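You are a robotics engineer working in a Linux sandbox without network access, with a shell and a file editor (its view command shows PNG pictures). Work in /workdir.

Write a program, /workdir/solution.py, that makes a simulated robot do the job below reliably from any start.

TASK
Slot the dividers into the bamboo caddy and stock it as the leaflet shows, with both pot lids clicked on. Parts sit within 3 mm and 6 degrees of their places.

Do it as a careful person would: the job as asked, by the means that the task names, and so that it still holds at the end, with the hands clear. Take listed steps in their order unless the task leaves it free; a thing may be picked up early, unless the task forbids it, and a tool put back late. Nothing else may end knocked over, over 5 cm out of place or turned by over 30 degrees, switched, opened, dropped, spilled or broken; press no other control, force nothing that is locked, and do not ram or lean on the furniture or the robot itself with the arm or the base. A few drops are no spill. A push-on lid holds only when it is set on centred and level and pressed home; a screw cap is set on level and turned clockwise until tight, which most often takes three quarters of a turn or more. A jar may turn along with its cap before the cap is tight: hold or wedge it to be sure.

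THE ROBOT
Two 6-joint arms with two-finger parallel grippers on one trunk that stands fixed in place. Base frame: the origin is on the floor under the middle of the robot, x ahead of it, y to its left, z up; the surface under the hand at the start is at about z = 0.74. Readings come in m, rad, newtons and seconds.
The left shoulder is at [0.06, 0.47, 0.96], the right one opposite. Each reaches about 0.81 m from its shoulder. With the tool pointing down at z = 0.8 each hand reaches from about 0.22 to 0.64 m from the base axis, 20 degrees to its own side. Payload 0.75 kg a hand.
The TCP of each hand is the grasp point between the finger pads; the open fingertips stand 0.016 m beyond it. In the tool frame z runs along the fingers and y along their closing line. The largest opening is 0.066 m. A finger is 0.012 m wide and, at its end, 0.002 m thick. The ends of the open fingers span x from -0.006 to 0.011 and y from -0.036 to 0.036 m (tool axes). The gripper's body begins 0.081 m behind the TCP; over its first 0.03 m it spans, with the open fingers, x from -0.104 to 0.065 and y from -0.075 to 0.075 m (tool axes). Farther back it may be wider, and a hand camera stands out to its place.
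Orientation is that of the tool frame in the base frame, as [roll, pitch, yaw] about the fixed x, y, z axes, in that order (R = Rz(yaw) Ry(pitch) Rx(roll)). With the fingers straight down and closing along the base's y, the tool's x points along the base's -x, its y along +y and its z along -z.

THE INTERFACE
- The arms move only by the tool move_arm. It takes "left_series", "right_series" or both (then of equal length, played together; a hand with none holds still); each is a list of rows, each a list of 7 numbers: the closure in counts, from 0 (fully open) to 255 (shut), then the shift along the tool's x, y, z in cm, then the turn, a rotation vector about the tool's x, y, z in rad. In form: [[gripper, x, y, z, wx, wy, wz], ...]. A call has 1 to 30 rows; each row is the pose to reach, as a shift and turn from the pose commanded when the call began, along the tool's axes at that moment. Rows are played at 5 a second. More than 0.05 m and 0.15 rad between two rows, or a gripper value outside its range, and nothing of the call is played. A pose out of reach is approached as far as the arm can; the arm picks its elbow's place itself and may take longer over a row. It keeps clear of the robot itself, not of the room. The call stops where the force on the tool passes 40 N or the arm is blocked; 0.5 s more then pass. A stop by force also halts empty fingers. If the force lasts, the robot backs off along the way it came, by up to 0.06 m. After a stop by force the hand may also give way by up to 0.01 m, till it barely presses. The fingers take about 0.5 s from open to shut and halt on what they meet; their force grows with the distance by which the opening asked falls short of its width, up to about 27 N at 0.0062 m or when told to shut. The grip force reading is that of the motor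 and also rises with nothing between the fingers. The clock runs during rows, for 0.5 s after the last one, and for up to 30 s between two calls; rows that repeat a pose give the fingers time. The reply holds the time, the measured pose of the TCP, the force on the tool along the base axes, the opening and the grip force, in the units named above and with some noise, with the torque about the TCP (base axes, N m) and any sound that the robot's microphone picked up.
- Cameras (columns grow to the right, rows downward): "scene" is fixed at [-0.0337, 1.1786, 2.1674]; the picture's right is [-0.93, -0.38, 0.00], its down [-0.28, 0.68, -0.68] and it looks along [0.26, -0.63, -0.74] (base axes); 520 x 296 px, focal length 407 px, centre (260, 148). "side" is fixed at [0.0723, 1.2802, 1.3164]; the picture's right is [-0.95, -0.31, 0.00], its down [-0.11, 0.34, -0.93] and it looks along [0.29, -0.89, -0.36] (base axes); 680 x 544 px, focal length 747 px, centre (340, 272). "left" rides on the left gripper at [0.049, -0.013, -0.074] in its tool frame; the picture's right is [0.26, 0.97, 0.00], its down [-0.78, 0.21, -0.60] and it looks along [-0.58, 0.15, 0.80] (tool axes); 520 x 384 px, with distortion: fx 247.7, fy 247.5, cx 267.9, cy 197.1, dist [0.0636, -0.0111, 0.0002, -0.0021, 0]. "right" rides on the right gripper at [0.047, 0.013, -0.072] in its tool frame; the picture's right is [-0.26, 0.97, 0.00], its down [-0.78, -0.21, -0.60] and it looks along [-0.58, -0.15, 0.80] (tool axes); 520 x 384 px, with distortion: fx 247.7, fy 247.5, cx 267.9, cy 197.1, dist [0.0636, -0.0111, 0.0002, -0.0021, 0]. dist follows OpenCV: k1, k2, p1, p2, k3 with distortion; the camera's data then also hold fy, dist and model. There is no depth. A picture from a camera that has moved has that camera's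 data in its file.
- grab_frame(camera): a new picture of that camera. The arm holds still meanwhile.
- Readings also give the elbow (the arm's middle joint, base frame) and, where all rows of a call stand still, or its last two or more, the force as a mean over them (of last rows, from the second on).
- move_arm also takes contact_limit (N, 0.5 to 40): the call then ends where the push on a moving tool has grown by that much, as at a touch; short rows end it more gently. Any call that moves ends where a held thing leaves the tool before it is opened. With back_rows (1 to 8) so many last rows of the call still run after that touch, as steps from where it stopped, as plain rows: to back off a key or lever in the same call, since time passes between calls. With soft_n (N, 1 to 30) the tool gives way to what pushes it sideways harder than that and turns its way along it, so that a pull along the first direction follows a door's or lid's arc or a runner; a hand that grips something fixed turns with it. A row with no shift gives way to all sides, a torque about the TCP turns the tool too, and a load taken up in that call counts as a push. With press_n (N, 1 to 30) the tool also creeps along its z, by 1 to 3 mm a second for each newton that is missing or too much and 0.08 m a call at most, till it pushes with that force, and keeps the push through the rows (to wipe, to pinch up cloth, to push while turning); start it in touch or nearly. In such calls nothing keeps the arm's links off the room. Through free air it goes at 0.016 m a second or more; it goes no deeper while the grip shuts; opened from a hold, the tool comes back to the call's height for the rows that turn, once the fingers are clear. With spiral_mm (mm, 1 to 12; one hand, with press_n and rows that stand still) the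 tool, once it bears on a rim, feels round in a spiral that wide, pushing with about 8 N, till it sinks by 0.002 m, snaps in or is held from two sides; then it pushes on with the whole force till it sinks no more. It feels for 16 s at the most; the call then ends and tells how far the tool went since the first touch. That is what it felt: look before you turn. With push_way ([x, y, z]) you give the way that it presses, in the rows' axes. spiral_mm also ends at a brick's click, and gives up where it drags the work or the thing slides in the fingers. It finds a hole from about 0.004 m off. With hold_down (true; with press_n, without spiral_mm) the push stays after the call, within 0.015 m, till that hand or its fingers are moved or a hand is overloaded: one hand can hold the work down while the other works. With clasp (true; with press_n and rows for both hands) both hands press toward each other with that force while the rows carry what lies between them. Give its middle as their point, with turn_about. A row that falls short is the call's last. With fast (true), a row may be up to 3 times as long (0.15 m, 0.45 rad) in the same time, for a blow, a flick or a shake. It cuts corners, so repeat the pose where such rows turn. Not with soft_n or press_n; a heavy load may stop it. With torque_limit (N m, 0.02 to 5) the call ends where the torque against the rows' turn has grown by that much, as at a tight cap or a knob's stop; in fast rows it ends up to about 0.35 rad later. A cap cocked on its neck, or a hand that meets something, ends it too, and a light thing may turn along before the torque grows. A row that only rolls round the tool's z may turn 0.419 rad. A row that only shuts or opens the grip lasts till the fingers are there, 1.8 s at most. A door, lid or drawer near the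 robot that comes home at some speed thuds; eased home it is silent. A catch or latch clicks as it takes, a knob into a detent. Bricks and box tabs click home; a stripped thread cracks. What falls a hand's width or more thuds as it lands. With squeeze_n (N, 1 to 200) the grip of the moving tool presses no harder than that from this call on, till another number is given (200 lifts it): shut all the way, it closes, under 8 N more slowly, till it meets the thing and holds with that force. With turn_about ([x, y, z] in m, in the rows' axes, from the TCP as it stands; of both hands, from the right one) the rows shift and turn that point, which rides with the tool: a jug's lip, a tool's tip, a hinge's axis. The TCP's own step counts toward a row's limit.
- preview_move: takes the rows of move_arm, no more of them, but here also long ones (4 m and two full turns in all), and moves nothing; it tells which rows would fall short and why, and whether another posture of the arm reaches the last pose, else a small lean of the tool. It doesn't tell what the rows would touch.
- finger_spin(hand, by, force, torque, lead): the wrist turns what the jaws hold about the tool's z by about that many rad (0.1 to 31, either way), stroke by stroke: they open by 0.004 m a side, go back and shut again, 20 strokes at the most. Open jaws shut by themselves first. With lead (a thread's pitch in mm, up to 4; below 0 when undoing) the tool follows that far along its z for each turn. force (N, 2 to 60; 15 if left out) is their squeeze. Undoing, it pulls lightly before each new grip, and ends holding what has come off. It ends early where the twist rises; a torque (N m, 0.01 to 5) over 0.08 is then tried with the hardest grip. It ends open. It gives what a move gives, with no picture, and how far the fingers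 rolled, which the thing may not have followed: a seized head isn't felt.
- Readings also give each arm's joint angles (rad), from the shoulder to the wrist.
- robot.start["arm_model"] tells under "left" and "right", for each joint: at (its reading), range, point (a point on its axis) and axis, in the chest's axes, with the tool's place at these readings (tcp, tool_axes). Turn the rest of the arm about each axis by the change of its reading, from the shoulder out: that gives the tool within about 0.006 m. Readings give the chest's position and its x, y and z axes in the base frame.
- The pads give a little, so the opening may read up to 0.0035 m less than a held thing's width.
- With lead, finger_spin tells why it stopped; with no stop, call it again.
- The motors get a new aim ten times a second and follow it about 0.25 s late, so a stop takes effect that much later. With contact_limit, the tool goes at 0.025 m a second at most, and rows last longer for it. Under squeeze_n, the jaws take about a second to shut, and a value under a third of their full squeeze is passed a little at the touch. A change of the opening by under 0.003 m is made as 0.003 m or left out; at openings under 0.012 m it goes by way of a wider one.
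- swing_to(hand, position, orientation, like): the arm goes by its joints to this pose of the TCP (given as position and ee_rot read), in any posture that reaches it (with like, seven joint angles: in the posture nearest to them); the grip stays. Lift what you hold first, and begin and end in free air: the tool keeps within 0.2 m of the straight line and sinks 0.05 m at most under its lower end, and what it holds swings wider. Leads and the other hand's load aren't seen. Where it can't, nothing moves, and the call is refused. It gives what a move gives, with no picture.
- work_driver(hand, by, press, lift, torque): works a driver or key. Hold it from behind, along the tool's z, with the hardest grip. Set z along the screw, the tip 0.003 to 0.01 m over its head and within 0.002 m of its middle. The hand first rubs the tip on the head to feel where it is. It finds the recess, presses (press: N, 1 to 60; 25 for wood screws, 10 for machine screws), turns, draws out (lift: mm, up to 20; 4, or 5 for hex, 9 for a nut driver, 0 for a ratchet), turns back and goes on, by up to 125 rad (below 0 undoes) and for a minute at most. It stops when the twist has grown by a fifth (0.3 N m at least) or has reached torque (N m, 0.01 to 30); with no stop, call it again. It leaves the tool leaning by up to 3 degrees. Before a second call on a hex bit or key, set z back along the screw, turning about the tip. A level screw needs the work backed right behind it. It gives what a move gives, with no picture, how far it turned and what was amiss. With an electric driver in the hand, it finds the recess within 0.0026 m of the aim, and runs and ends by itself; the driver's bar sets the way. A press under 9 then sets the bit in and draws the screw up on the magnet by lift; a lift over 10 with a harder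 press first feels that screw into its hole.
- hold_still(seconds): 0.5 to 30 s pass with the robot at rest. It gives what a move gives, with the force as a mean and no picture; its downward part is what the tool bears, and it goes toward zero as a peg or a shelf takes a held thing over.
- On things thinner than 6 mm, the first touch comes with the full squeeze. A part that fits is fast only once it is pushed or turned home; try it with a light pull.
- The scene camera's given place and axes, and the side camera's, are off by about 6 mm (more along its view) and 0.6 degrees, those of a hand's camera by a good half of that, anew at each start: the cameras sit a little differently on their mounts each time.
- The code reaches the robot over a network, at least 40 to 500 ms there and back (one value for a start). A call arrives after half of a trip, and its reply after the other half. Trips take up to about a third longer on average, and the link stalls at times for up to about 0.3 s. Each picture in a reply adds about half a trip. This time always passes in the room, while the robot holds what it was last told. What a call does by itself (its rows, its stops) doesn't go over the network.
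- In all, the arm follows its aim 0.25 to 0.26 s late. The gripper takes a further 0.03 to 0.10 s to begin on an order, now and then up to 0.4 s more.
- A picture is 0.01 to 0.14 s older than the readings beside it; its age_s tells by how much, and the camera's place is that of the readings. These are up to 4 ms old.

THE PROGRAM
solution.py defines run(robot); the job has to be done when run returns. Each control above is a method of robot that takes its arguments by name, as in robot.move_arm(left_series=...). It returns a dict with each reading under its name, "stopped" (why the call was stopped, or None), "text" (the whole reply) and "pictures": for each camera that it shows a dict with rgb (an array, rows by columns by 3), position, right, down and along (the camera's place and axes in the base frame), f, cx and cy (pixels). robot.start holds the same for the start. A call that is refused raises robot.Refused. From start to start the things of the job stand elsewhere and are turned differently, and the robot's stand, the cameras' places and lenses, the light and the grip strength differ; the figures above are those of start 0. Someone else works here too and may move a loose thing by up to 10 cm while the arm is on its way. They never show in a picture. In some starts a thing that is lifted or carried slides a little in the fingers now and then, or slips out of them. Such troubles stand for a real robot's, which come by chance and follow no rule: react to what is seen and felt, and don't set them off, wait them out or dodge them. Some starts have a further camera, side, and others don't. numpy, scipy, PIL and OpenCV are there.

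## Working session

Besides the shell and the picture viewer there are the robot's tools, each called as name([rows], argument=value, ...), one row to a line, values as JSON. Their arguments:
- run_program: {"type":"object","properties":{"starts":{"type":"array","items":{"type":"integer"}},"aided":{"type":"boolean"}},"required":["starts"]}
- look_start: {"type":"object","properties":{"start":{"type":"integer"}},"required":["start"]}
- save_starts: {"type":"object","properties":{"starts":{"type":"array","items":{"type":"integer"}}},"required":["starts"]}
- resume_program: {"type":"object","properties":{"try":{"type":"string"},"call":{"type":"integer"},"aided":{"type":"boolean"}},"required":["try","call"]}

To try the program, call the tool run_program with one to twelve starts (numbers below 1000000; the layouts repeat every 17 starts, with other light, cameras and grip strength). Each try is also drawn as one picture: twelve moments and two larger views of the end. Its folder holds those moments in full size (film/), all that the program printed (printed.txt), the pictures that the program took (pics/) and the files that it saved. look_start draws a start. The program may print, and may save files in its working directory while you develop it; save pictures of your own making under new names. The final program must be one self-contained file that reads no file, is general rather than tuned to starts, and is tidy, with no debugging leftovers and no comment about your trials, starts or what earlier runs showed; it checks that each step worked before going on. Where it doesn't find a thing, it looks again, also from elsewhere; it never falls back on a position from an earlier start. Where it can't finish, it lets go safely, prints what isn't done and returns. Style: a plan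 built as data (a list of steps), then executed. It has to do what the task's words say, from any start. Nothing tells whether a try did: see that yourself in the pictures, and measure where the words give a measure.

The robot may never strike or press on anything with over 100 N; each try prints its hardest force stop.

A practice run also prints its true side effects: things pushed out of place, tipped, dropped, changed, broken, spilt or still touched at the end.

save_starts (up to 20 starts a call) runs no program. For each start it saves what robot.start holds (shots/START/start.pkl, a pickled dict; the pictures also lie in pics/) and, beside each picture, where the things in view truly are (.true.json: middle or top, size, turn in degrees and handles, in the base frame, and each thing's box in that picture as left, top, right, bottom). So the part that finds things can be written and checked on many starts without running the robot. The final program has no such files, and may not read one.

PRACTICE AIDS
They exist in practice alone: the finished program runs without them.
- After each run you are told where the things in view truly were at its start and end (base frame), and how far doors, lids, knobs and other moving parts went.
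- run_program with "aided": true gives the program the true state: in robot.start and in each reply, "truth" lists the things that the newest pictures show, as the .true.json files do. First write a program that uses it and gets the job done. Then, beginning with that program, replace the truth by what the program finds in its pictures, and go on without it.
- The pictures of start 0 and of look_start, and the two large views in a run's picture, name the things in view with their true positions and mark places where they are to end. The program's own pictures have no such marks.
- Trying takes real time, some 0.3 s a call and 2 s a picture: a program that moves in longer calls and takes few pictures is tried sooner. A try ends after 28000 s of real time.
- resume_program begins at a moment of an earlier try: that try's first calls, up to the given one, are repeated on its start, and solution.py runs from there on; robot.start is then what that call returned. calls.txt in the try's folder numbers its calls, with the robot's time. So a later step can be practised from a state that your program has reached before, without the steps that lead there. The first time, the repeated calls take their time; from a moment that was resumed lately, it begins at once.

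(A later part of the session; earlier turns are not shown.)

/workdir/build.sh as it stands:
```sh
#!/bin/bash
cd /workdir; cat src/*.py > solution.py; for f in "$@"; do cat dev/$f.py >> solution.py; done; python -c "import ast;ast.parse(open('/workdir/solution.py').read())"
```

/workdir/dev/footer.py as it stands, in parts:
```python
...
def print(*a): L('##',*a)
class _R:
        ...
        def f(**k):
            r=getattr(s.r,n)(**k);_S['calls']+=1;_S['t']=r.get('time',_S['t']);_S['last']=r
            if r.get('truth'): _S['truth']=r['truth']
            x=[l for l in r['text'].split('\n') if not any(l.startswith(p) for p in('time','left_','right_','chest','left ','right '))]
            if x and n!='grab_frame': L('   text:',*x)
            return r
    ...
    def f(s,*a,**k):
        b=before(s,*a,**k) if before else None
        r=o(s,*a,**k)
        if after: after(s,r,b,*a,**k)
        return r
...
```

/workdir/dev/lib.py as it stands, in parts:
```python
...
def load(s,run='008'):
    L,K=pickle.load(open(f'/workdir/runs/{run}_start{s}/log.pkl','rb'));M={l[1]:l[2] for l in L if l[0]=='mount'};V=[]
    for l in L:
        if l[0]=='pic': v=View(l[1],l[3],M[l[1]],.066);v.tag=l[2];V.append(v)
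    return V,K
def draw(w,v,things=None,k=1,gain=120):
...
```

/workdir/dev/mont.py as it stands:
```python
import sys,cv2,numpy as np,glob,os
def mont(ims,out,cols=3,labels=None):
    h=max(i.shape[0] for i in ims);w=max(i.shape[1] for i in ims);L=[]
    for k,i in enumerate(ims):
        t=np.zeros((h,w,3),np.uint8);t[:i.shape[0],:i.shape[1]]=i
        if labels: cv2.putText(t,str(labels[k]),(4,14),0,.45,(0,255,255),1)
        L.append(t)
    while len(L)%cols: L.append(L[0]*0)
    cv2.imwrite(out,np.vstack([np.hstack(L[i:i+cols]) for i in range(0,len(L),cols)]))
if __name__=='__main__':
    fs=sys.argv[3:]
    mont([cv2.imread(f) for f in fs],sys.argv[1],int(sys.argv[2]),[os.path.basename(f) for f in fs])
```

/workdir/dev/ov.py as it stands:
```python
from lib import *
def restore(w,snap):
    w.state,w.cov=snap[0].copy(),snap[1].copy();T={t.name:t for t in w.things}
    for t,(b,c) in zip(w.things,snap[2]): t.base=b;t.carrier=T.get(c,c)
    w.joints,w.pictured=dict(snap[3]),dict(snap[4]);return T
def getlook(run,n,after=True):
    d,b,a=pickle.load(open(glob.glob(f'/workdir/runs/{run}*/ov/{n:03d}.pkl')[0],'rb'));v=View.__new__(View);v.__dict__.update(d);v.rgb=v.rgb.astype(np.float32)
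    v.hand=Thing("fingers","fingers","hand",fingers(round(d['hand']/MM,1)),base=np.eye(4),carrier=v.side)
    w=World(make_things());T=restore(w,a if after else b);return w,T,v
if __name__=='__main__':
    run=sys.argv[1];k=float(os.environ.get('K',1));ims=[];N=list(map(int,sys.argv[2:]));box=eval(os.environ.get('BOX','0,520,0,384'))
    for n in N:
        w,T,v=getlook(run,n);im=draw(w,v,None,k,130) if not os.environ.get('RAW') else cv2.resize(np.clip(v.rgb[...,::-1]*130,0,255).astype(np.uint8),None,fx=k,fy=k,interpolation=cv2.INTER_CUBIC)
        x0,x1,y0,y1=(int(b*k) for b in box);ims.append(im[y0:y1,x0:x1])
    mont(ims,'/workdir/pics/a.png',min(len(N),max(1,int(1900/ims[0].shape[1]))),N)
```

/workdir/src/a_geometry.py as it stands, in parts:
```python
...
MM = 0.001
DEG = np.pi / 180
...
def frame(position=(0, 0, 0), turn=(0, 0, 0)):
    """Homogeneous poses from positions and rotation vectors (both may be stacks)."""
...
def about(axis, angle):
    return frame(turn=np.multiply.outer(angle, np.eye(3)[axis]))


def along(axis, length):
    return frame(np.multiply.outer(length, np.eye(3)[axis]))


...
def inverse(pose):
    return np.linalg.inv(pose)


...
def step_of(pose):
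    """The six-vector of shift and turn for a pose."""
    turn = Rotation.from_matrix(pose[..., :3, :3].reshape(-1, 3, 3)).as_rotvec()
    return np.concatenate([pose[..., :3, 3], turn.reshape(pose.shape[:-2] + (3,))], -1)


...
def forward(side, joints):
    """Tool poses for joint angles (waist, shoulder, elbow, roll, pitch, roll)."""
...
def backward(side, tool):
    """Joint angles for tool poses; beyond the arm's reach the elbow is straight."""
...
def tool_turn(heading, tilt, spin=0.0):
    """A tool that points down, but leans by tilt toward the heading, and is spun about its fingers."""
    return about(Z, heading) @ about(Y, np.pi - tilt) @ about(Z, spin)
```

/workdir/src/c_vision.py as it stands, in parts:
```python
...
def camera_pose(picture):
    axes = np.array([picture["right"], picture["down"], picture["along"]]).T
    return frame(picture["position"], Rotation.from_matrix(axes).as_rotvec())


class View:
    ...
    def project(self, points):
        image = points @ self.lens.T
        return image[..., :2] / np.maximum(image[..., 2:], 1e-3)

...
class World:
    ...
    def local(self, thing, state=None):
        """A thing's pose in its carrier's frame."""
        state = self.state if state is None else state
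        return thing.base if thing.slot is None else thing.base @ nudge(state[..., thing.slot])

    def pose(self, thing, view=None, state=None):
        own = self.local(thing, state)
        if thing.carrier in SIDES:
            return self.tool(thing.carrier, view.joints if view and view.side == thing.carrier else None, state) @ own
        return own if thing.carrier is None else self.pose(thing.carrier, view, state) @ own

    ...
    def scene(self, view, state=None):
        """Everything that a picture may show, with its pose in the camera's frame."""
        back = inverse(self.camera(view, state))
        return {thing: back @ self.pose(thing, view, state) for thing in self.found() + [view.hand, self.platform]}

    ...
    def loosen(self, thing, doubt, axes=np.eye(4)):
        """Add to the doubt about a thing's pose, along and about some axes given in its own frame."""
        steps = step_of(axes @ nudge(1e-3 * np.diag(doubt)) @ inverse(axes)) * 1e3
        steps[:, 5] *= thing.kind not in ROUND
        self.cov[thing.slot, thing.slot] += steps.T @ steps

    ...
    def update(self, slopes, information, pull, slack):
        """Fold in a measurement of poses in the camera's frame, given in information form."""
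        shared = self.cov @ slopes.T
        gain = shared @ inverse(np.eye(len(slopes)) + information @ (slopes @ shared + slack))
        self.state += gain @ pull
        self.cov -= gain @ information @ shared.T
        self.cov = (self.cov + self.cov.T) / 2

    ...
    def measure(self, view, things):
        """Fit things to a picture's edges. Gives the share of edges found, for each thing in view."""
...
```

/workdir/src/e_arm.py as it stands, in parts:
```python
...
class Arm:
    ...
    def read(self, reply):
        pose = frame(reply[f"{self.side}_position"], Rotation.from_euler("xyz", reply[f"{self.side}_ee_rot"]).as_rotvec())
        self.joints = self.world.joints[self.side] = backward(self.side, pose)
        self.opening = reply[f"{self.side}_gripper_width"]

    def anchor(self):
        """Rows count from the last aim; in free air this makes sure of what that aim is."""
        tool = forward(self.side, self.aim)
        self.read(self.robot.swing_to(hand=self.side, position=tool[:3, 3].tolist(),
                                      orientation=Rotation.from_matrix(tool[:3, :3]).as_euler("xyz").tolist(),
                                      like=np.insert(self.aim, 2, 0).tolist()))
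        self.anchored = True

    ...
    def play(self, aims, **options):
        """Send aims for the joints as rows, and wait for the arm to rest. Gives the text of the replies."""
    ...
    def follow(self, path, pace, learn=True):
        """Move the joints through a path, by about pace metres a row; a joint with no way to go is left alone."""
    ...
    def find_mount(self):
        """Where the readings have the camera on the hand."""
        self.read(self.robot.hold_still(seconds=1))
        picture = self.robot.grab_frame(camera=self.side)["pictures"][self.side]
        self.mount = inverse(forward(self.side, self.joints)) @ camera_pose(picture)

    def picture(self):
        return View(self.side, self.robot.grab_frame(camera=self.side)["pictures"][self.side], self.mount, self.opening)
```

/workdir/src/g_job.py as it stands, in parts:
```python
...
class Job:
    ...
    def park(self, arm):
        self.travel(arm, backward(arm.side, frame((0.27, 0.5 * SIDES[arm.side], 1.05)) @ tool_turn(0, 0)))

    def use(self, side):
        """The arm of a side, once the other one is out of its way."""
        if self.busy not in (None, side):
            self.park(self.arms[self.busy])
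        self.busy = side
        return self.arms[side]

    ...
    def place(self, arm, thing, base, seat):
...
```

View /workdir/pics/a.png

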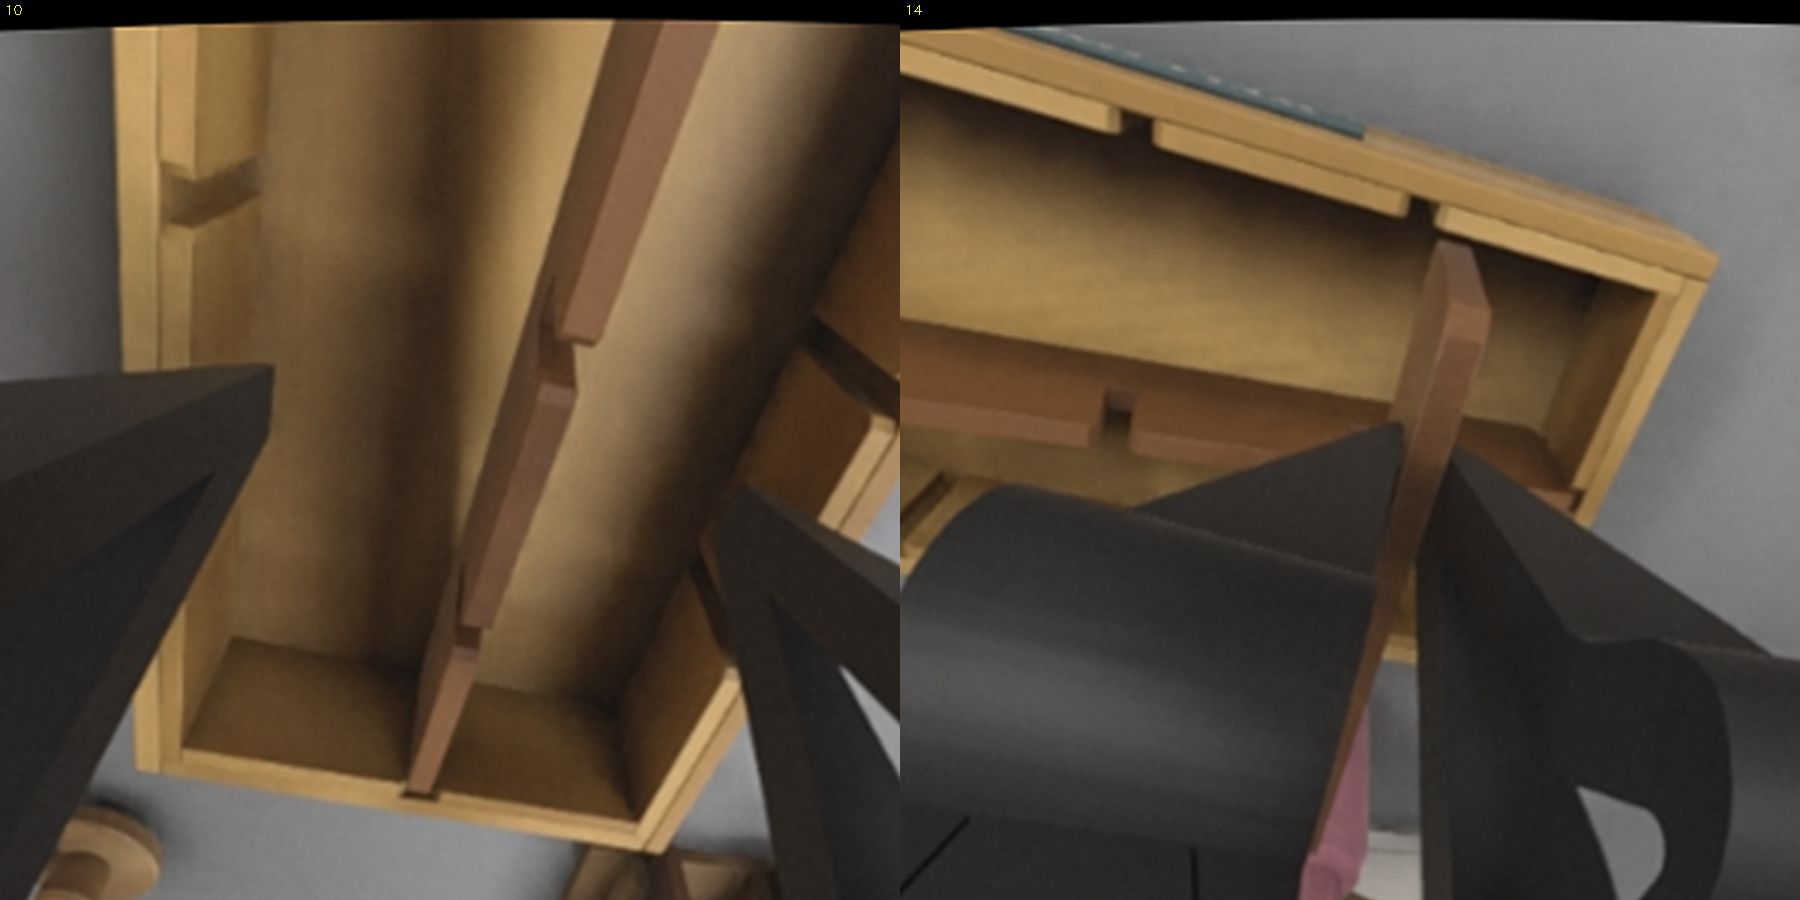

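View /workdir/runs/010_start9/film.png

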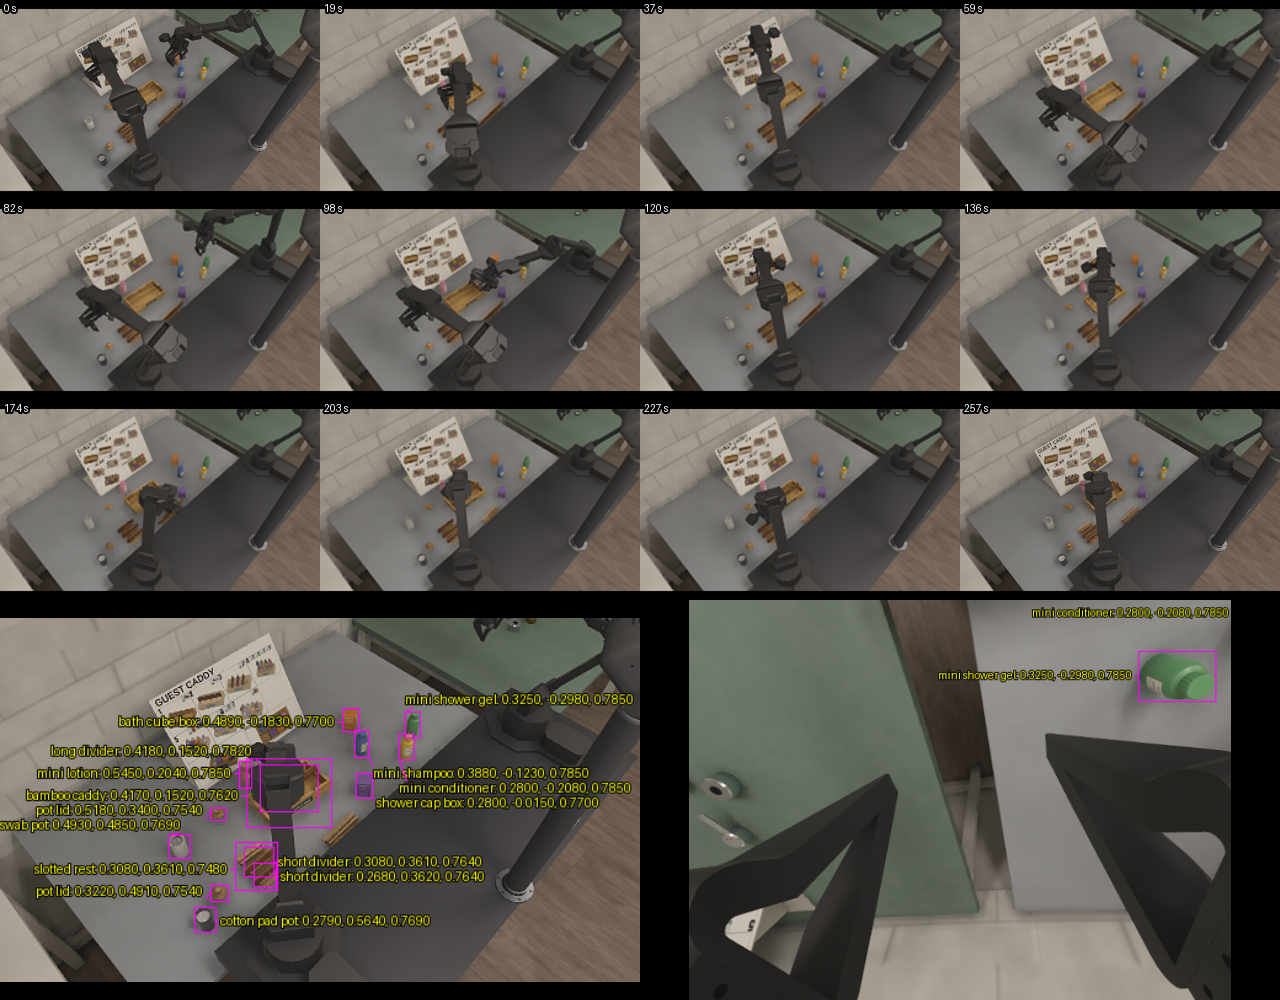

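```bash
cd /workdir; cat > dev/ex1.py <<'E'


def run(robot):
    job=Job(robot);out=[]
    for side,T in(('left',frame((.45,.08,.9))@tool_turn(-.8,.4,0)),('right',frame((.36,-.2,.9))@tool_turn(.3,0.05,2))):
        a=job.use(side);a.aim=backward(a.side,along(Z,.03)@forward(a.side,a.joints));a.anchor()
        q=backward(side,T);a.follow([q-.05,q],.04);q0=a.aim.copy();d=np.zeros(6)
        for n,st in((14,.1),(24,-.1),(10,.1)):
            for i in range(n):
                d=d+st*DEG*np.array([.6,2,1.3,1,1,1]);a.play([q0+d]);out.append((side,d.copy(),a.joints-q0))
        a.follow([q-[0,.2,0,0,0,0]],.04);job.park(a)
    with open('log.txt','w') as f:
        for s,d,e in out: f.write(s[0]+' '+' '.join('%5.2f:%5.2f'%(x/DEG,y/DEG) for x,y in zip(d,e))+'\n')
E
./build.sh ex1
```

```text
(no output)
```

run_program(starts=[9])

```text
start 9: the program ran to its end; ended at 164 s after 105 calls; force stops 0; side effects: none; picture: runs/011_start9/film.png
truly, at the start (base frame, m): bamboo caddy middle [0.415, 0.154, 0.762], turned -95.0 degrees; long divider middle [0.229, 0.132, 0.764], turned -87.0 degrees; short divider middle [0.268, 0.362, 0.764], turned -92.0 degrees; short divider middle [0.308, 0.361, 0.764], turned -92.0 degrees; short divider middle [0.348, 0.359, 0.764], turned -92.0 degrees; mini shampoo middle [0.388, -0.123, 0.785], turned -76.0 degrees; mini conditioner middle [0.28, -0.208, 0.785], turned -95.0 degrees; mini shower gel middle [0.325, -0.298, 0.785], turned 55.0 degrees; mini lotion middle [0.545, 0.204, 0.785], turned -46.0 degrees; swab pot middle [0.493, 0.485, 0.769], turned 117.0 degrees; cotton pad pot middle [0.279, 0.564, 0.769], turned 71.0 degrees; shower cap box middle [0.28, -0.015, 0.77], turned 128.0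 degrees; bath cube box middle [0.489, -0.183, 0.77], turned -149.0 degrees; pot lid middle [0.322, 0.491, 0.754], turned -44.0 degrees; pot lid middle [0.518, 0.34, 0.754], turned -175.0 degrees; slotted rest middle [0.229, 0.132, 0.748], turned -87.0 degrees
truly, at the end (base frame, m): bamboo caddy middle [0.415, 0.154, 0.762], turned -95.0 degrees; long divider middle [0.229, 0.132, 0.764], turned -87.0 degrees; short divider middle [0.268, 0.362, 0.764], turned -92.0 degrees; short divider middle [0.308, 0.361, 0.764], turned -92.0 degrees; short divider middle [0.348, 0.359, 0.764], turned -92.0 degrees; mini shampoo middle [0.388, -0.123, 0.785], turned -76.0 degrees; mini conditioner middle [0.28, -0.208, 0.785], turned -95.0 degrees; mini shower gel middle [0.325, -0.298, 0.785], turned 55.0 degrees; mini lotion middle [0.545, 0.204, 0.785], turned -46.0 degrees; swab pot middle [0.493, 0.485, 0.769], turned 117.0 degrees; cotton pad pot middle [0.279, 0.564, 0.769], turned 71.0 degrees; shower cap box middle [0.28, -0.015, 0.77], turned 128.0 degrees; bath cube box middle [0.489, -0.183, 0.77], turned -149.0 degrees; pot lid middle [0.322, 0.491, 0.754], turned -44.0 degrees; pot lid middle [0.518, 0.34, 0.754], turned -175.0 degrees; slotted rest middle [0.308, 0.361, 0.748], turned -92.0 degrees
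```

```bash
cd /workdir; cat runs/011*/log.txt | head -48; cat runs/011*/log.txt | tail -48 | awk 'NR%2==0' 
```

```text
l  0.06:-0.03  0.20: 0.47  0.13: 0.30  0.10:-0.04  0.10: 0.09  0.10: 0.30
l  0.12: 0.03  0.40: 0.66  0.26: 0.28  0.20:-0.08  0.20: 0.20  0.20: 0.38
l  0.18: 0.09  0.60: 0.72  0.39: 0.45  0.30: 0.28  0.30: 0.25  0.30: 0.50
l  0.24: 0.11  0.80: 0.96  0.52: 0.79  0.40: 0.46  0.40: 0.20  0.40: 0.34
l  0.30: 0.16  1.00: 1.17  0.65: 0.78  0.50: 0.38  0.50: 0.27  0.50: 0.56
l  0.36: 0.25  1.20: 1.47  0.78: 0.99  0.60: 0.28  0.60: 0.27  0.60: 0.81
l  0.42: 0.28  1.40: 1.67  0.91: 1.09  0.70: 0.69  0.70: 0.61  0.70: 0.84
l  0.48: 0.28  1.60: 1.85  1.04: 1.11  0.80: 0.80  0.80: 0.57  0.80: 0.87
l  0.54: 0.42  1.80: 2.16  1.17: 1.29  0.90: 0.70  0.90: 0.88  0.90: 1.19
l  0.60: 0.43  2.00: 2.35  1.30: 1.35  1.00: 0.84  1.00: 1.03  1.00: 1.16
l  0.66: 0.56  2.20: 2.47  1.43: 1.51  1.10: 1.15  1.10: 0.91  1.10: 1.35
l  0.72: 0.56  2.40: 2.62  1.56: 1.71  1.20: 1.28  1.20: 0.97  1.20: 0.98
l  0.78: 0.66  2.60: 2.86  1.69: 1.97  1.30: 1.22  1.30: 0.96  1.30: 1.40
l  0.84: 0.79  2.80: 2.89  1.82: 2.30  1.40: 1.29  1.40: 0.89  1.40: 1.59
l  0.78: 0.83  2.60: 2.90  1.69: 2.23  1.30: 1.20  1.30: 1.35  1.30: 1.70
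l  0.72: 0.82  2.40: 2.90  1.56: 2.26  1.20: 1.27  1.20: 0.94  1.20: 1.09
l  0.66: 0.72  2.20: 2.95  1.43: 2.12  1.10: 1.27  1.10: 1.27  1.10: 0.89
l  0.60: 0.61  2.00: 2.91  1.30: 2.21  1.00: 1.36  1.00: 0.99  1.00: 0.61
l  0.54: 0.63  1.80: 2.91  1.17: 1.91  0.90: 0.75  0.90: 1.01  0.90: 0.77
l  0.48: 0.63  1.60: 2.95  1.04: 1.66  0.80: 0.75  0.80: 0.81  0.80: 0.76
l  0.42: 0.56  1.40: 2.94  0.91: 1.59  0.70: 0.66  0.70: 0.73  0.70: 0.65
l  0.36: 0.45  1.20: 2.94  0.78: 1.30  0.60: 0.73  0.60: 0.91  0.60: 0.43
l  0.30: 0.33  1.00: 2.89  0.65: 1.30  0.50: 0.76  0.50: 0.61  0.50: 0.19
l  0.24: 0.27  0.80: 2.94  0.52: 1.05  0.40: 0.34  0.40: 0.77  0.40: 0.15
l  0.18: 0.31  0.60: 2.92  0.39: 0.87  0.30: 0.25  0.30: 0.56  0.30: 0.25
l  0.12: 0.22  0.40: 2.89  0.26: 0.87  0.20: 0.27  0.20: 0.36  0.20: 0.04
l  0.06: 0.10  0.20: 2.93  0.13: 0.67  0.10: 0.37  0.10: 0.47  0.10:-0.25
l  0.00: 0.08 -0.00: 2.80 -0.00: 0.67 -0.00: 0.26 -0.00: 0.25 -0.00:-0.25
l -0.06: 0.01 -0.20: 2.60 -0.13: 0.44 -0.10:-0.16 -0.10: 0.22 -0.10:-0.24
l -0.12: 0.01 -0.40: 2.47 -0.26: 0.31 -0.20:-0.16 -0.20: 0.25 -0.20:-0.23
l -0.18:-0.08 -0.60: 2.32 -0.39: 0.14 -0.30:-0.22 -0.30: 0.28 -0.30:-0.38
l -0.24:-0.13 -0.80: 1.87 -0.52: 0.24 -0.40:-0.50 -0.40:-0.41 -0.40:-0.49
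l -0.30:-0.14 -1.00: 1.88 -0.65:-0.16 -0.50:-0.47 -0.50:-0.18 -0.50:-0.58
l -0.36:-0.30 -1.20: 1.61 -0.78:-0.25 -0.60:-0.33 -0.60:-0.34 -0.60:-0.87
l -0.42:-0.25 -1.40: 1.27 -0.91:-0.31 -0.70:-0.91 -0.70:-0.48 -0.70:-0.68
l -0.48:-0.34 -1.60: 1.08 -1.04:-0.29 -0.80:-0.78 -0.80:-0.76 -0.80:-0.95
l -0.54:-0.50 -1.80: 1.00 -1.17:-0.62 -0.90:-0.62 -0.90:-0.58 -0.90:-1.32
l -0.60:-0.46 -2.00: 0.82 -1.30:-0.77 -1.00:-1.09 -1.00:-0.61 -1.00:-1.10
l -0.54:-0.49 -1.80: 0.84 -1.17:-0.81 -0.90:-1.12 -0.90:-0.93 -0.90:-0.73
l -0.48:-0.51 -1.60: 0.88 -1.04:-0.89 -0.80:-1.03 -0.80:-0.77 -0.80:-0.81
l -0.42:-0.49 -1.40: 0.81 -0.91:-0.73 -0.70:-0.42 -0.70:-0.56 -0.70:-1.07
l -0.36:-0.49 -1.20: 0.81 -0.78:-0.61 -0.60:-0.42 -0.60:-0.79 -0.60:-1.08
l -0.30:-0.36 -1.00: 0.80 -0.65:-0.59 -0.50:-0.70 -0.50:-0.40 -0.50:-0.18
l -0.24:-0.25 -0.80: 0.81 -0.52:-0.58 -0.40:-0.82 -0.40:-0.30 -0.40: 0.12
l -0.18:-0.25 -0.60: 0.81 -0.39:-0.35 -0.30:-0.37 -0.30:-0.12 -0.30:-0.32
l -0.12:-0.26 -0.40: 0.85 -0.26:-0.20 -0.20:-0.36 -0.20:-0.32 -0.20:-0.33
l -0.06:-0.23 -0.20: 0.83 -0.13:-0.10 -0.10: 0.27 -0.10:-0.27 -0.10:-0.58
l  0.00:-0.20 -0.00: 0.79 -0.00: 0.05 -0.00: 0.09 -0.00:-0.21 -0.00:-0.43
r  0.12: 0.07  0.40: 0.64  0.26: 0.13  0.20: 0.21  0.20: 0.03  0.20: 0.33
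r  0.24: 0.27  0.80: 1.14  0.52: 0.28  0.40: 0.17  0.40: 0.24  0.40: 0.55
r  0.36: 0.30  1.20: 1.36  0.78: 0.74  0.60: 0.73  0.60: 0.32  0.60: 0.41
r  0.48: 0.39  1.60: 1.88  1.04: 0.97  0.80: 0.71  0.80: 0.44  0.80: 0.92
r  0.60: 0.56  2.00: 2.26  1.30: 1.27  1.00: 1.15  1.00: 0.57  1.00: 0.94
r  0.72: 0.69  2.40: 2.67  1.56: 1.58  1.20: 1.15  1.20: 0.79  1.20: 1.15
r  0.84: 0.79  2.80: 2.98  1.82: 1.83  1.40: 1.16  1.40: 1.09  1.40: 1.61
r  0.72: 0.83  2.40: 3.06  1.56: 1.80  1.20: 1.10  1.20: 1.30  1.20: 1.51
r  0.60: 0.74  2.00: 3.06  1.30: 1.83  1.00: 1.13  1.00: 1.17  1.00: 0.83
r  0.48: 0.56  1.60: 3.08  1.04: 1.67  0.80: 0.83  0.80: 0.97  0.80: 0.67
r  0.36: 0.41  1.20: 3.04  0.78: 1.44  0.60: 0.91  0.60: 0.51  0.60: 0.36
r  0.24: 0.35  0.80: 2.88  0.52: 1.20  0.40: 0.47  0.40: 0.37  0.40: 0.50
r  0.12: 0.24  0.40: 2.35  0.26: 0.94  0.20: 0.20  0.20: 0.16  0.20: 0.34
r  0.00:-0.06 -0.00: 1.98 -0.00: 0.67 -0.00: 0.11 -0.00: 0.15 -0.00: 0.08
r -0.12:-0.06 -0.40: 1.56 -0.26: 0.50 -0.20:-0.17 -0.20:-0.14 -0.20:-0.31
r -0.24:-0.24 -0.80: 1.40 -0.52: 0.03 -0.40:-0.46 -0.40:-0.10 -0.40:-0.35
r -0.36:-0.32 -1.20: 0.84 -0.78:-0.10 -0.60:-0.61 -0.60:-0.50 -0.60:-0.33
r -0.48:-0.44 -1.60: 0.55 -1.04:-0.49 -0.80:-0.73 -0.80:-0.48 -0.80:-0.97
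r -0.60:-0.45 -2.00: 0.21 -1.30:-0.68 -1.00:-1.08 -1.00:-0.81 -1.00:-0.91
r -0.48:-0.47 -1.60: 0.16 -1.04:-0.68 -0.80:-0.97 -0.80:-0.81 -0.80:-0.52
r -0.36:-0.33 -1.20: 0.18 -0.78:-0.76 -0.60:-0.98 -0.60:-0.75 -0.60:-0.37
r -0.24:-0.40 -0.80: 0.15 -0.52:-0.60 -0.40:-0.39 -0.40:-0.59 -0.40:-0.62
r -0.12:-0.14 -0.40: 0.16 -0.26:-0.24 -0.20:-0.53 -0.20:-0.21 -0.20:-0.20
r  0.00:-0.13 -0.00: 0.20 -0.00: 0.02 -0.00:-0.03 -0.00:-0.15 -0.00:-0.32
```

```bash
cd /workdir; cat > dev/ex1.py <<'E'


def run(robot):
    job=Job(robot);f=open('log.txt','w')
    def P(tag,q): f.write(tag+' '+' '.join('%5.2f'%(x/DEG) for x in q)+'\n')
    for side,T in(('left',frame((.45,.08,.9))@tool_turn(-.8,.4,0)),):
        a=job.use(side);a.aim=backward(a.side,along(Z,.03)@forward(a.side,a.joints));a.anchor();a.find_mount()
        q=backward(side,T);a.follow([q-.05,q],.04);q0=a.aim.copy()
        for i in range(5):
            r=robot.hold_still(seconds=.5);a.read(r);P('hold',a.joints-q0)
        f.write(str(r['left_position'])+str(r['left_ee_rot'])+str(r['left_joint angles'])+'\n')
        for i in range(3): P('pic ',a.picture().joints-q0)
        for i in range(6): a.play([q0]);P('zero',a.joints-q0)
        for amp,n in((.6,1),(1.5,1),(1.5,4),(1.5,10),(4,3)):
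            E=[]
            for i in range(8):
                d=amp*DEG*np.array([1,0,1,1,1,1])+[0,4*DEG,0,0,0,0];e=q0+np.random.normal(size=6)*.2*DEG*(i>3)
                a.play([e-d,e-d,e-d,*np.linspace(e-d,e,n+1)[1:]]);E.append(a.joints-e)
            E=np.array(E);P('amp %.1f n %d same mean'%(amp,n),E[:4].mean(0));P('   sd',E[:4].std(0,ddof=1));P('   varied mean',E[4:].mean(0));P('   sd',E[4:].std(0,ddof=1))
        for i in range(3):
          E=[]
          for i in range(6):
            e=q0+np.random.normal(size=6)*.2*DEG
            a.play([e+k*(-1)**j*DEG*np.array([.5,2.6,1,1,1,1]) for j,k in enumerate(np.repeat(np.linspace(1,0,8),1))]);E.append(a.joints-e)
          P('dither mean',np.mean(E,0));P('   sd',np.std(E,0,ddof=1))
          break
    f.close()
E
./build.sh ex1
```

```text
(no output)
```

run_program(starts=[9])

```text
start 9: the program ran to its end; ended at 157 s after 64 calls; force stops 0; side effects: none; picture: runs/012_start9/film.png
truly, at the start (base frame, m): bamboo caddy middle [0.415, 0.154, 0.762], turned -95.0 degrees; long divider middle [0.229, 0.132, 0.764], turned -87.0 degrees; short divider middle [0.268, 0.362, 0.764], turned -92.0 degrees; short divider middle [0.308, 0.361, 0.764], turned -92.0 degrees; short divider middle [0.348, 0.359, 0.764], turned -92.0 degrees; mini shampoo middle [0.388, -0.123, 0.785], turned -76.0 degrees; mini conditioner middle [0.28, -0.208, 0.785], turned -95.0 degrees; mini shower gel middle [0.325, -0.298, 0.785], turned 55.0 degrees; mini lotion middle [0.545, 0.204, 0.785], turned -46.0 degrees; swab pot middle [0.493, 0.485, 0.769], turned 117.0 degrees; cotton pad pot middle [0.279, 0.564, 0.769], turned 71.0 degrees; shower cap box middle [0.28, -0.015, 0.77], turned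 128.0 degrees; bath cube box middle [0.489, -0.183, 0.77], turned -149.0 degrees; pot lid middle [0.322, 0.491, 0.754], turned -44.0 degrees; pot lid middle [0.518, 0.34, 0.754], turned -175.0 degrees; slotted rest middle [0.229, 0.132, 0.748], turned -87.0 degrees
truly, at the end (base frame, m): bamboo caddy middle [0.415, 0.154, 0.762], turned -95.0 degrees; long divider middle [0.229, 0.132, 0.764], turned -87.0 degrees; short divider middle [0.268, 0.362, 0.764], turned -92.0 degrees; short divider middle [0.308, 0.361, 0.764], turned -92.0 degrees; short divider middle [0.348, 0.359, 0.764], turned -92.0 degrees; mini shampoo middle [0.388, -0.123, 0.785], turned -76.0 degrees; mini conditioner middle [0.28, -0.208, 0.785], turned -95.0 degrees; mini shower gel middle [0.325, -0.298, 0.785], turned 55.0 degrees; mini lotion middle [0.545, 0.204, 0.785], turned -46.0 degrees; swab pot middle [0.493, 0.485, 0.769], turned 117.0 degrees; cotton pad pot middle [0.279, 0.564, 0.769], turned 71.0 degrees; shower cap box middle [0.28, -0.015, 0.77], turned 128.0 degrees; bath cube box middle [0.489, -0.183, 0.77], turned -149.0 degrees; pot lid middle [0.322, 0.491, 0.754], turned -44.0 degrees; pot lid middle [0.518, 0.34, 0.754], turned -175.0 degrees; leaflet middle [0.704, 0.114, 0.873], turned -91.0 degrees
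```

```bash
cd /workdir; cat runs/012*/log.txt
```

```text
hold -0.31  0.27 -0.23  0.22  0.01 -0.72
hold -0.31  0.27 -0.23  0.22  0.01 -0.72
hold -0.31  0.27 -0.23  0.22  0.01 -0.72
hold -0.31  0.27 -0.23  0.22  0.01 -0.72
hold -0.31  0.27 -0.23  0.22  0.01 -0.72
[0.4502, 0.0805, 0.8994][-3.138, 0.396, 2.34][0.78, 0.499, 0.0, 1.45, 0.017, 0.798, -0.033]
pic  -0.31  0.35 -0.33  0.35  0.14 -0.86
pic  -0.31  0.35 -0.33  0.35  0.14 -0.86
pic  -0.31  0.35 -0.33  0.35  0.14 -0.86
zero -0.31  0.27 -0.23  0.22  0.01 -0.72
zero -0.31  0.27 -0.23  0.22  0.01 -0.72
zero -0.31  0.27 -0.23  0.22  0.01 -0.72
zero -0.31  0.27 -0.23  0.22  0.01 -0.72
zero -0.31  0.27 -0.23  0.22  0.01 -0.72
zero -0.31  0.27 -0.23  0.22  0.01 -0.72
amp 0.6 n 1 same mean -0.18  0.17  0.17 -0.11 -0.13 -0.26
   sd  0.02  0.11  0.34  0.15  0.23  0.25
   varied mean -0.15  0.19  0.36 -0.06 -0.17 -0.05
   sd  0.08  0.14  0.18  0.13  0.34  0.15
amp 1.5 n 1 same mean -0.18  0.31  0.06 -0.03 -0.21 -0.10
   sd  0.07  0.13  0.16  0.24  0.23  0.38
   varied mean -0.10  0.28 -0.12 -0.38 -0.00  0.13
   sd  0.06  0.13  0.28  0.09  0.23  0.26
amp 1.5 n 4 same mean -0.18  0.20  0.03 -0.12 -0.11 -0.23
   sd  0.02  0.11  0.20  0.11  0.17  0.12
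   varied mean -0.24  0.22  0.02 -0.02 -0.05 -0.40
   sd  0.07  0.04  0.09  0.12  0.17  0.29
amp 1.5 n 10 same mean -0.12  0.26  0.12 -0.17 -0.10  0.14
   sd  0.07  0.13  0.21  0.14  0.25  0.23
   varied mean -0.09  0.25 -0.04 -0.29 -0.08  0.05
   sd  0.06  0.07  0.16  0.12  0.10  0.13
amp 4.0 n 3 same mean -0.17  0.29 -0.05 -0.23 -0.09 -0.07
   sd  0.07  0.05  0.09  0.04  0.18  0.17
   varied mean -0.16  0.27  0.04 -0.21 -0.18 -0.10
   sd  0.09  0.04  0.15  0.24  0.13  0.33
dither mean -0.01  1.25  0.46 -0.10  0.15 -0.00
   sd  0.05  0.08  0.08  0.03  0.09  0.10
```

```bash
cd /workdir; head -c 600 runs/012*/calls.txt; cat > dev/ex1.py <<'E'


def run(robot):
    import pickle
    job=Job(robot);out=[];last={}
    class R:
        start=robot.start
        def __getattr__(s,n):
            def f(**k):
                r=getattr(robot,n)(**k)
                if n!='grab_frame': last.update(r)
                return r
            return f
    for side,T in(('left',frame((.45,.08,.9))@tool_turn(-.8,.4,0)),):
        a=job.use(side);a.robot=R();a.aim=backward(a.side,along(Z,.03)@forward(a.side,a.joints));a.anchor();a.find_mount()
        q=backward(side,T);a.follow([q-.05,q],.04);q0=a.aim.copy()
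        def note(tag):
            p=dict(robot.grab_frame(camera=side)['pictures'][side]);p.pop('rgb');out.append((tag,a.aim.copy(),a.joints.copy(),last['left_joint angles'],p))
        for i in range(16): a.play([q0+(i+1)*.1*DEG]);note('stair')
        for amp,n in((1.5,4),):
            for i in range(12):
                d=amp*DEG*np.array([1,0,1,1,1,1])+[0,4*DEG,0,0,0,0];e=q0+np.random.normal(size=6)*.2*DEG
                a.play([e-d,e-d,e-d,*np.linspace(e-d,e,n+1)[1:]]);note('appr')
        for i in range(12):
            e=q0+np.random.normal(size=6)*.2*DEG
            a.play([e+k*(-1)**j*DEG*np.array([.5,2.6,1,1,1,1]) for j,k in enumerate(np.linspace(1,0,8))]);note('dith')
    pickle.dump((out,a.mount),open('log.pkl','wb'))
E
./build.sh ex1
```

```text
1 1.1 s swing_to
2 2.9 s hold_still
3 3.2 s grab_frame
4 6.8 s move_arm
5 8.1 s hold_still
6 9.5 s hold_still
7 10.8 s hold_still
8 12.1 s hold_still
9 13.5 s hold_still
10 13.9 s grab_frame
11 14.4 s grab_frame
12 14.9 s grab_frame
13 16.5 s move_arm
14 17.9 s move_arm
15 19.4 s move_arm
16 20.8 s move_arm
17 22.2 s move_arm
18 23.6 s move_arm
19 25.6 s move_arm
20 27.6 s move_arm
21 29.7 s move_arm
22 31.9 s move_arm
23 33.9 s move_arm
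24 36.1 s move_arm
25 38.3 s move_arm
26 40.6 s move_arm
27 43.1 s move_arm
28 45.5 s move_arm
29 48.0 s move_arm
30 50.4 s move_arm
31 52.9 s move_arm
32 55.
```

run_program(starts=[9])

```text
start 9: the program ran to its end; ended at 122 s after 84 calls; force stops 0; side effects: none; picture: runs/013_start9/film.png
truly, at the start (base frame, m): bamboo caddy middle [0.415, 0.154, 0.762], turned -95.0 degrees; long divider middle [0.229, 0.132, 0.764], turned -87.0 degrees; short divider middle [0.268, 0.362, 0.764], turned -92.0 degrees; short divider middle [0.308, 0.361, 0.764], turned -92.0 degrees; short divider middle [0.348, 0.359, 0.764], turned -92.0 degrees; mini shampoo middle [0.388, -0.123, 0.785], turned -76.0 degrees; mini conditioner middle [0.28, -0.208, 0.785], turned -95.0 degrees; mini shower gel middle [0.325, -0.298, 0.785], turned 55.0 degrees; mini lotion middle [0.545, 0.204, 0.785], turned -46.0 degrees; swab pot middle [0.493, 0.485, 0.769], turned 117.0 degrees; cotton pad pot middle [0.279, 0.564, 0.769], turned 71.0 degrees; shower cap box middle [0.28, -0.015, 0.77], turned 128.0 degrees; bath cube box middle [0.489, -0.183, 0.77], turned -149.0 degrees; pot lid middle [0.322, 0.491, 0.754], turned -44.0 degrees; pot lid middle [0.518, 0.34, 0.754], turned -175.0 degrees; slotted rest middle [0.229, 0.132, 0.748], turned -87.0 degrees
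truly, at the end (base frame, m): bamboo caddy middle [0.415, 0.154, 0.762], turned -95.0 degrees; long divider middle [0.229, 0.132, 0.764], turned -87.0 degrees; short divider middle [0.268, 0.362, 0.764], turned -92.0 degrees; short divider middle [0.308, 0.361, 0.764], turned -92.0 degrees; short divider middle [0.348, 0.359, 0.764], turned -92.0 degrees; mini shampoo middle [0.388, -0.123, 0.785], turned -76.0 degrees; mini conditioner middle [0.28, -0.208, 0.785], turned -95.0 degrees; mini shower gel middle [0.325, -0.298, 0.785], turned 55.0 degrees; mini lotion middle [0.545, 0.204, 0.785], turned -46.0 degrees; swab pot middle [0.493, 0.485, 0.769], turned 117.0 degrees; cotton pad pot middle [0.279, 0.564, 0.769], turned 71.0 degrees; shower cap box middle [0.28, -0.015, 0.77], turned 128.0 degrees; bath cube box middle [0.489, -0.183, 0.77], turned -149.0 degrees; pot lid middle [0.322, 0.491, 0.754], turned -44.0 degrees; pot lid middle [0.518, 0.34, 0.754], turned -175.0 degrees; slotted rest middle [0.229, 0.132, 0.748], turned -87.0 degrees
```

```bash
cd /workdir/dev; cat > f3.py <<'E'
from lib import *
out,M=pickle.load(open(glob.glob('../runs/013*/log.pkl')[0],'rb'))
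tag=np.array([o[0] for o in out]);aim=np.array([o[1] for o in out]);qp=np.array([o[2] for o in out]);qj=np.delete(np.array([o[3] for o in out]),2,1)
C=np.array([camera_pose(o[4]) for o in out]);qc=backward('left',C@inverse(M));print(out[0][4])
for n,d in(('pose-joint',qp-qj),('cam-joint',qc-qj),('cam-pose',qc-qp)): print(n,d.mean(0)/DEG,d.std(0)/DEG)
for t in('stair','appr','dith'):
    for n,q in(('pose',qp),('joint',qj),('cam',qc)): d=(q-aim)[tag==t]/DEG;print(t,n,d.mean(0),d.std(0))
print(((qj-aim[0])/DEG)[:16])
E
python f3.py
```

```text
{'position': array([0.39, 0.12, 0.95]), 'right': array([ 0.52,  0.85, -0.1 ]), 'down': array([ 0.49, -0.21,  0.84]), 'along': array([ 0.69, -0.49, -0.53]), 'f': 247.7, 'cx': 267.9, 'cy': 197.1, 'fy': 247.5, 'dist': array([ 0.06, -0.01,  0.  , -0.  ,  0.  ]), 'model': 'radial', 'age_s': 0.039}
pose-joint [ 0.01  0.   -0.   -0.01 -0.05  0.04] [0.03 0.05 0.05 0.06 0.07 0.09]
cam-joint [ 0.    0.04  0.    0.07 -0.03 -0.05] [0.03 0.04 0.05 0.03 0.05 0.03]
cam-pose [-0.    0.04  0.    0.08  0.02 -0.09] [0.02 0.03 0.05 0.06 0.07 0.09]
stair pose [-0.12  0.22  0.12 -0.17 -0.06  0.14] [0.09 0.06 0.09 0.17 0.15 0.21]
stair joint [-0.13  0.21  0.12 -0.18 -0.    0.11] [0.09 0.07 0.1  0.15 0.17 0.15]
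stair cam [-0.12  0.27  0.11 -0.09 -0.03  0.07] [0.08 0.07 0.12 0.15 0.18 0.15]
appr pose [-0.17  0.17  0.01 -0.21 -0.03 -0.08] [0.06 0.08 0.18 0.1  0.14 0.2 ]
appr joint [-0.16  0.18  0.02 -0.2   0.01 -0.11] [0.07 0.08 0.15 0.11 0.14 0.22]
appr cam [-0.17  0.21  0.03 -0.13 -0.04 -0.17] [0.07 0.07 0.17 0.11 0.12 0.22]
dith pose [ 0.03  1.24  0.41 -0.03  0.2   0.  ] [0.05 0.05 0.07 0.12 0.11 0.15]
dith joint [ 0.01  1.24  0.39 -0.    0.26 -0.07] [0.06 0.06 0.07 0.11 0.08 0.11]
dith cam [ 0.02  1.27  0.4   0.06  0.24 -0.11] [0.06 0.05 0.09 0.11 0.09 0.12]
[[-0.14  0.19  0.28 -0.26 -0.02  0.06]
 [-0.14  0.42  0.28  0.08  0.39  0.06]
 [-0.02  0.42  0.28  0.08  0.39  0.06]
 [ 0.21  0.48  0.45 -0.03  0.5   0.4 ]
 [ 0.27  0.59  0.45  0.37  0.56  0.46]
 [ 0.27  0.82  0.45  0.37  0.67  0.46]
 [ 0.49  0.88  0.68  0.25  0.67  0.8 ]
 [ 0.49  1.    0.68  0.77  0.79  0.8 ]
 [ 0.49  1.    1.08  0.77  0.67  0.8 ]
 [ 0.9   1.    1.08  0.66  0.9   1.26]
 [ 0.9   1.22  1.14  0.66  0.9   1.09]
 [ 0.9   1.28  1.14  1.06  0.96  1.09]
 [ 1.18  1.28  1.37  1.06  0.96  1.37]
 [ 1.3   1.4   1.54  0.94  0.96  1.66]
 [ 1.41  1.63  1.54  0.94  1.3   1.77]
 [ 1.41  1.68  1.54  1.46  1.36  1.66]]
```

```bash
cd /workdir/dev; cat > v16.py <<'E'
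from ov import *
ims=[]
for n in (2,5,10):
    w,T,v=getlook('010',n);im=cv2.resize(np.clip(v.rgb[...,::-1]*260,0,255).astype(np.uint8),None,fx=1.2,fy=1.2);P=w.scene(v)[v.hand]
    for s in v.hand.shape.solids:
        u=v.project(place(P,s.edges[:,0]));cv2.polylines(im,[cv2.convexHull((u*1.2).astype(np.int32))],True,(0,255,255),1)
    ims.append(im)
for n in (7,8,9):
    w,T,v=getlook('010',n,False);t=T['long divider'];H=inverse(w.local(t));b=w.pose(t)
    w.loosen(t,np.array([1*MM,0,1*MM,0,5*DEG,0]),H@frame((0,0,.009)));r=w.measure(v,[t,T['caddy']]);print(n,list(r.values()),step_of(inverse(w.pose(T['caddy']))@w.pose(t)@about(Z,np.pi*(w.pose(t)[:3,0]@w.pose(T['caddy'])[:3,0]<0)))*[1e3,1e3,1e3,57,57,57],np.sqrt(np.diag(w.cov)[t.slot])*[1e3,1e3,1e3,57,57,57])
    ims.append(draw(w,v,None,1.2,130))
mont(ims,'../pics/a.png',3)
E
python v16.py
```

```text
7 [0.8814814814814815, 0.9512195121951219] [ 2.64  0.3  22.06  0.23 -8.35 -0.15] [0.88 0.17 0.92 0.15 1.28 0.18]
8 [0.8740740740740741, 0.9447852760736196] [ 2.49  0.35 21.81  0.27 -7.47 -0.3 ] [0.85 0.17 0.92 0.14 1.25 0.17]
9 [0.9029850746268657, 0.6012658227848101] [ 3.62  1.3  21.54  0.32 -7.65 -0.49] [0.83 0.16 0.9  0.13 1.2  0.17]
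```

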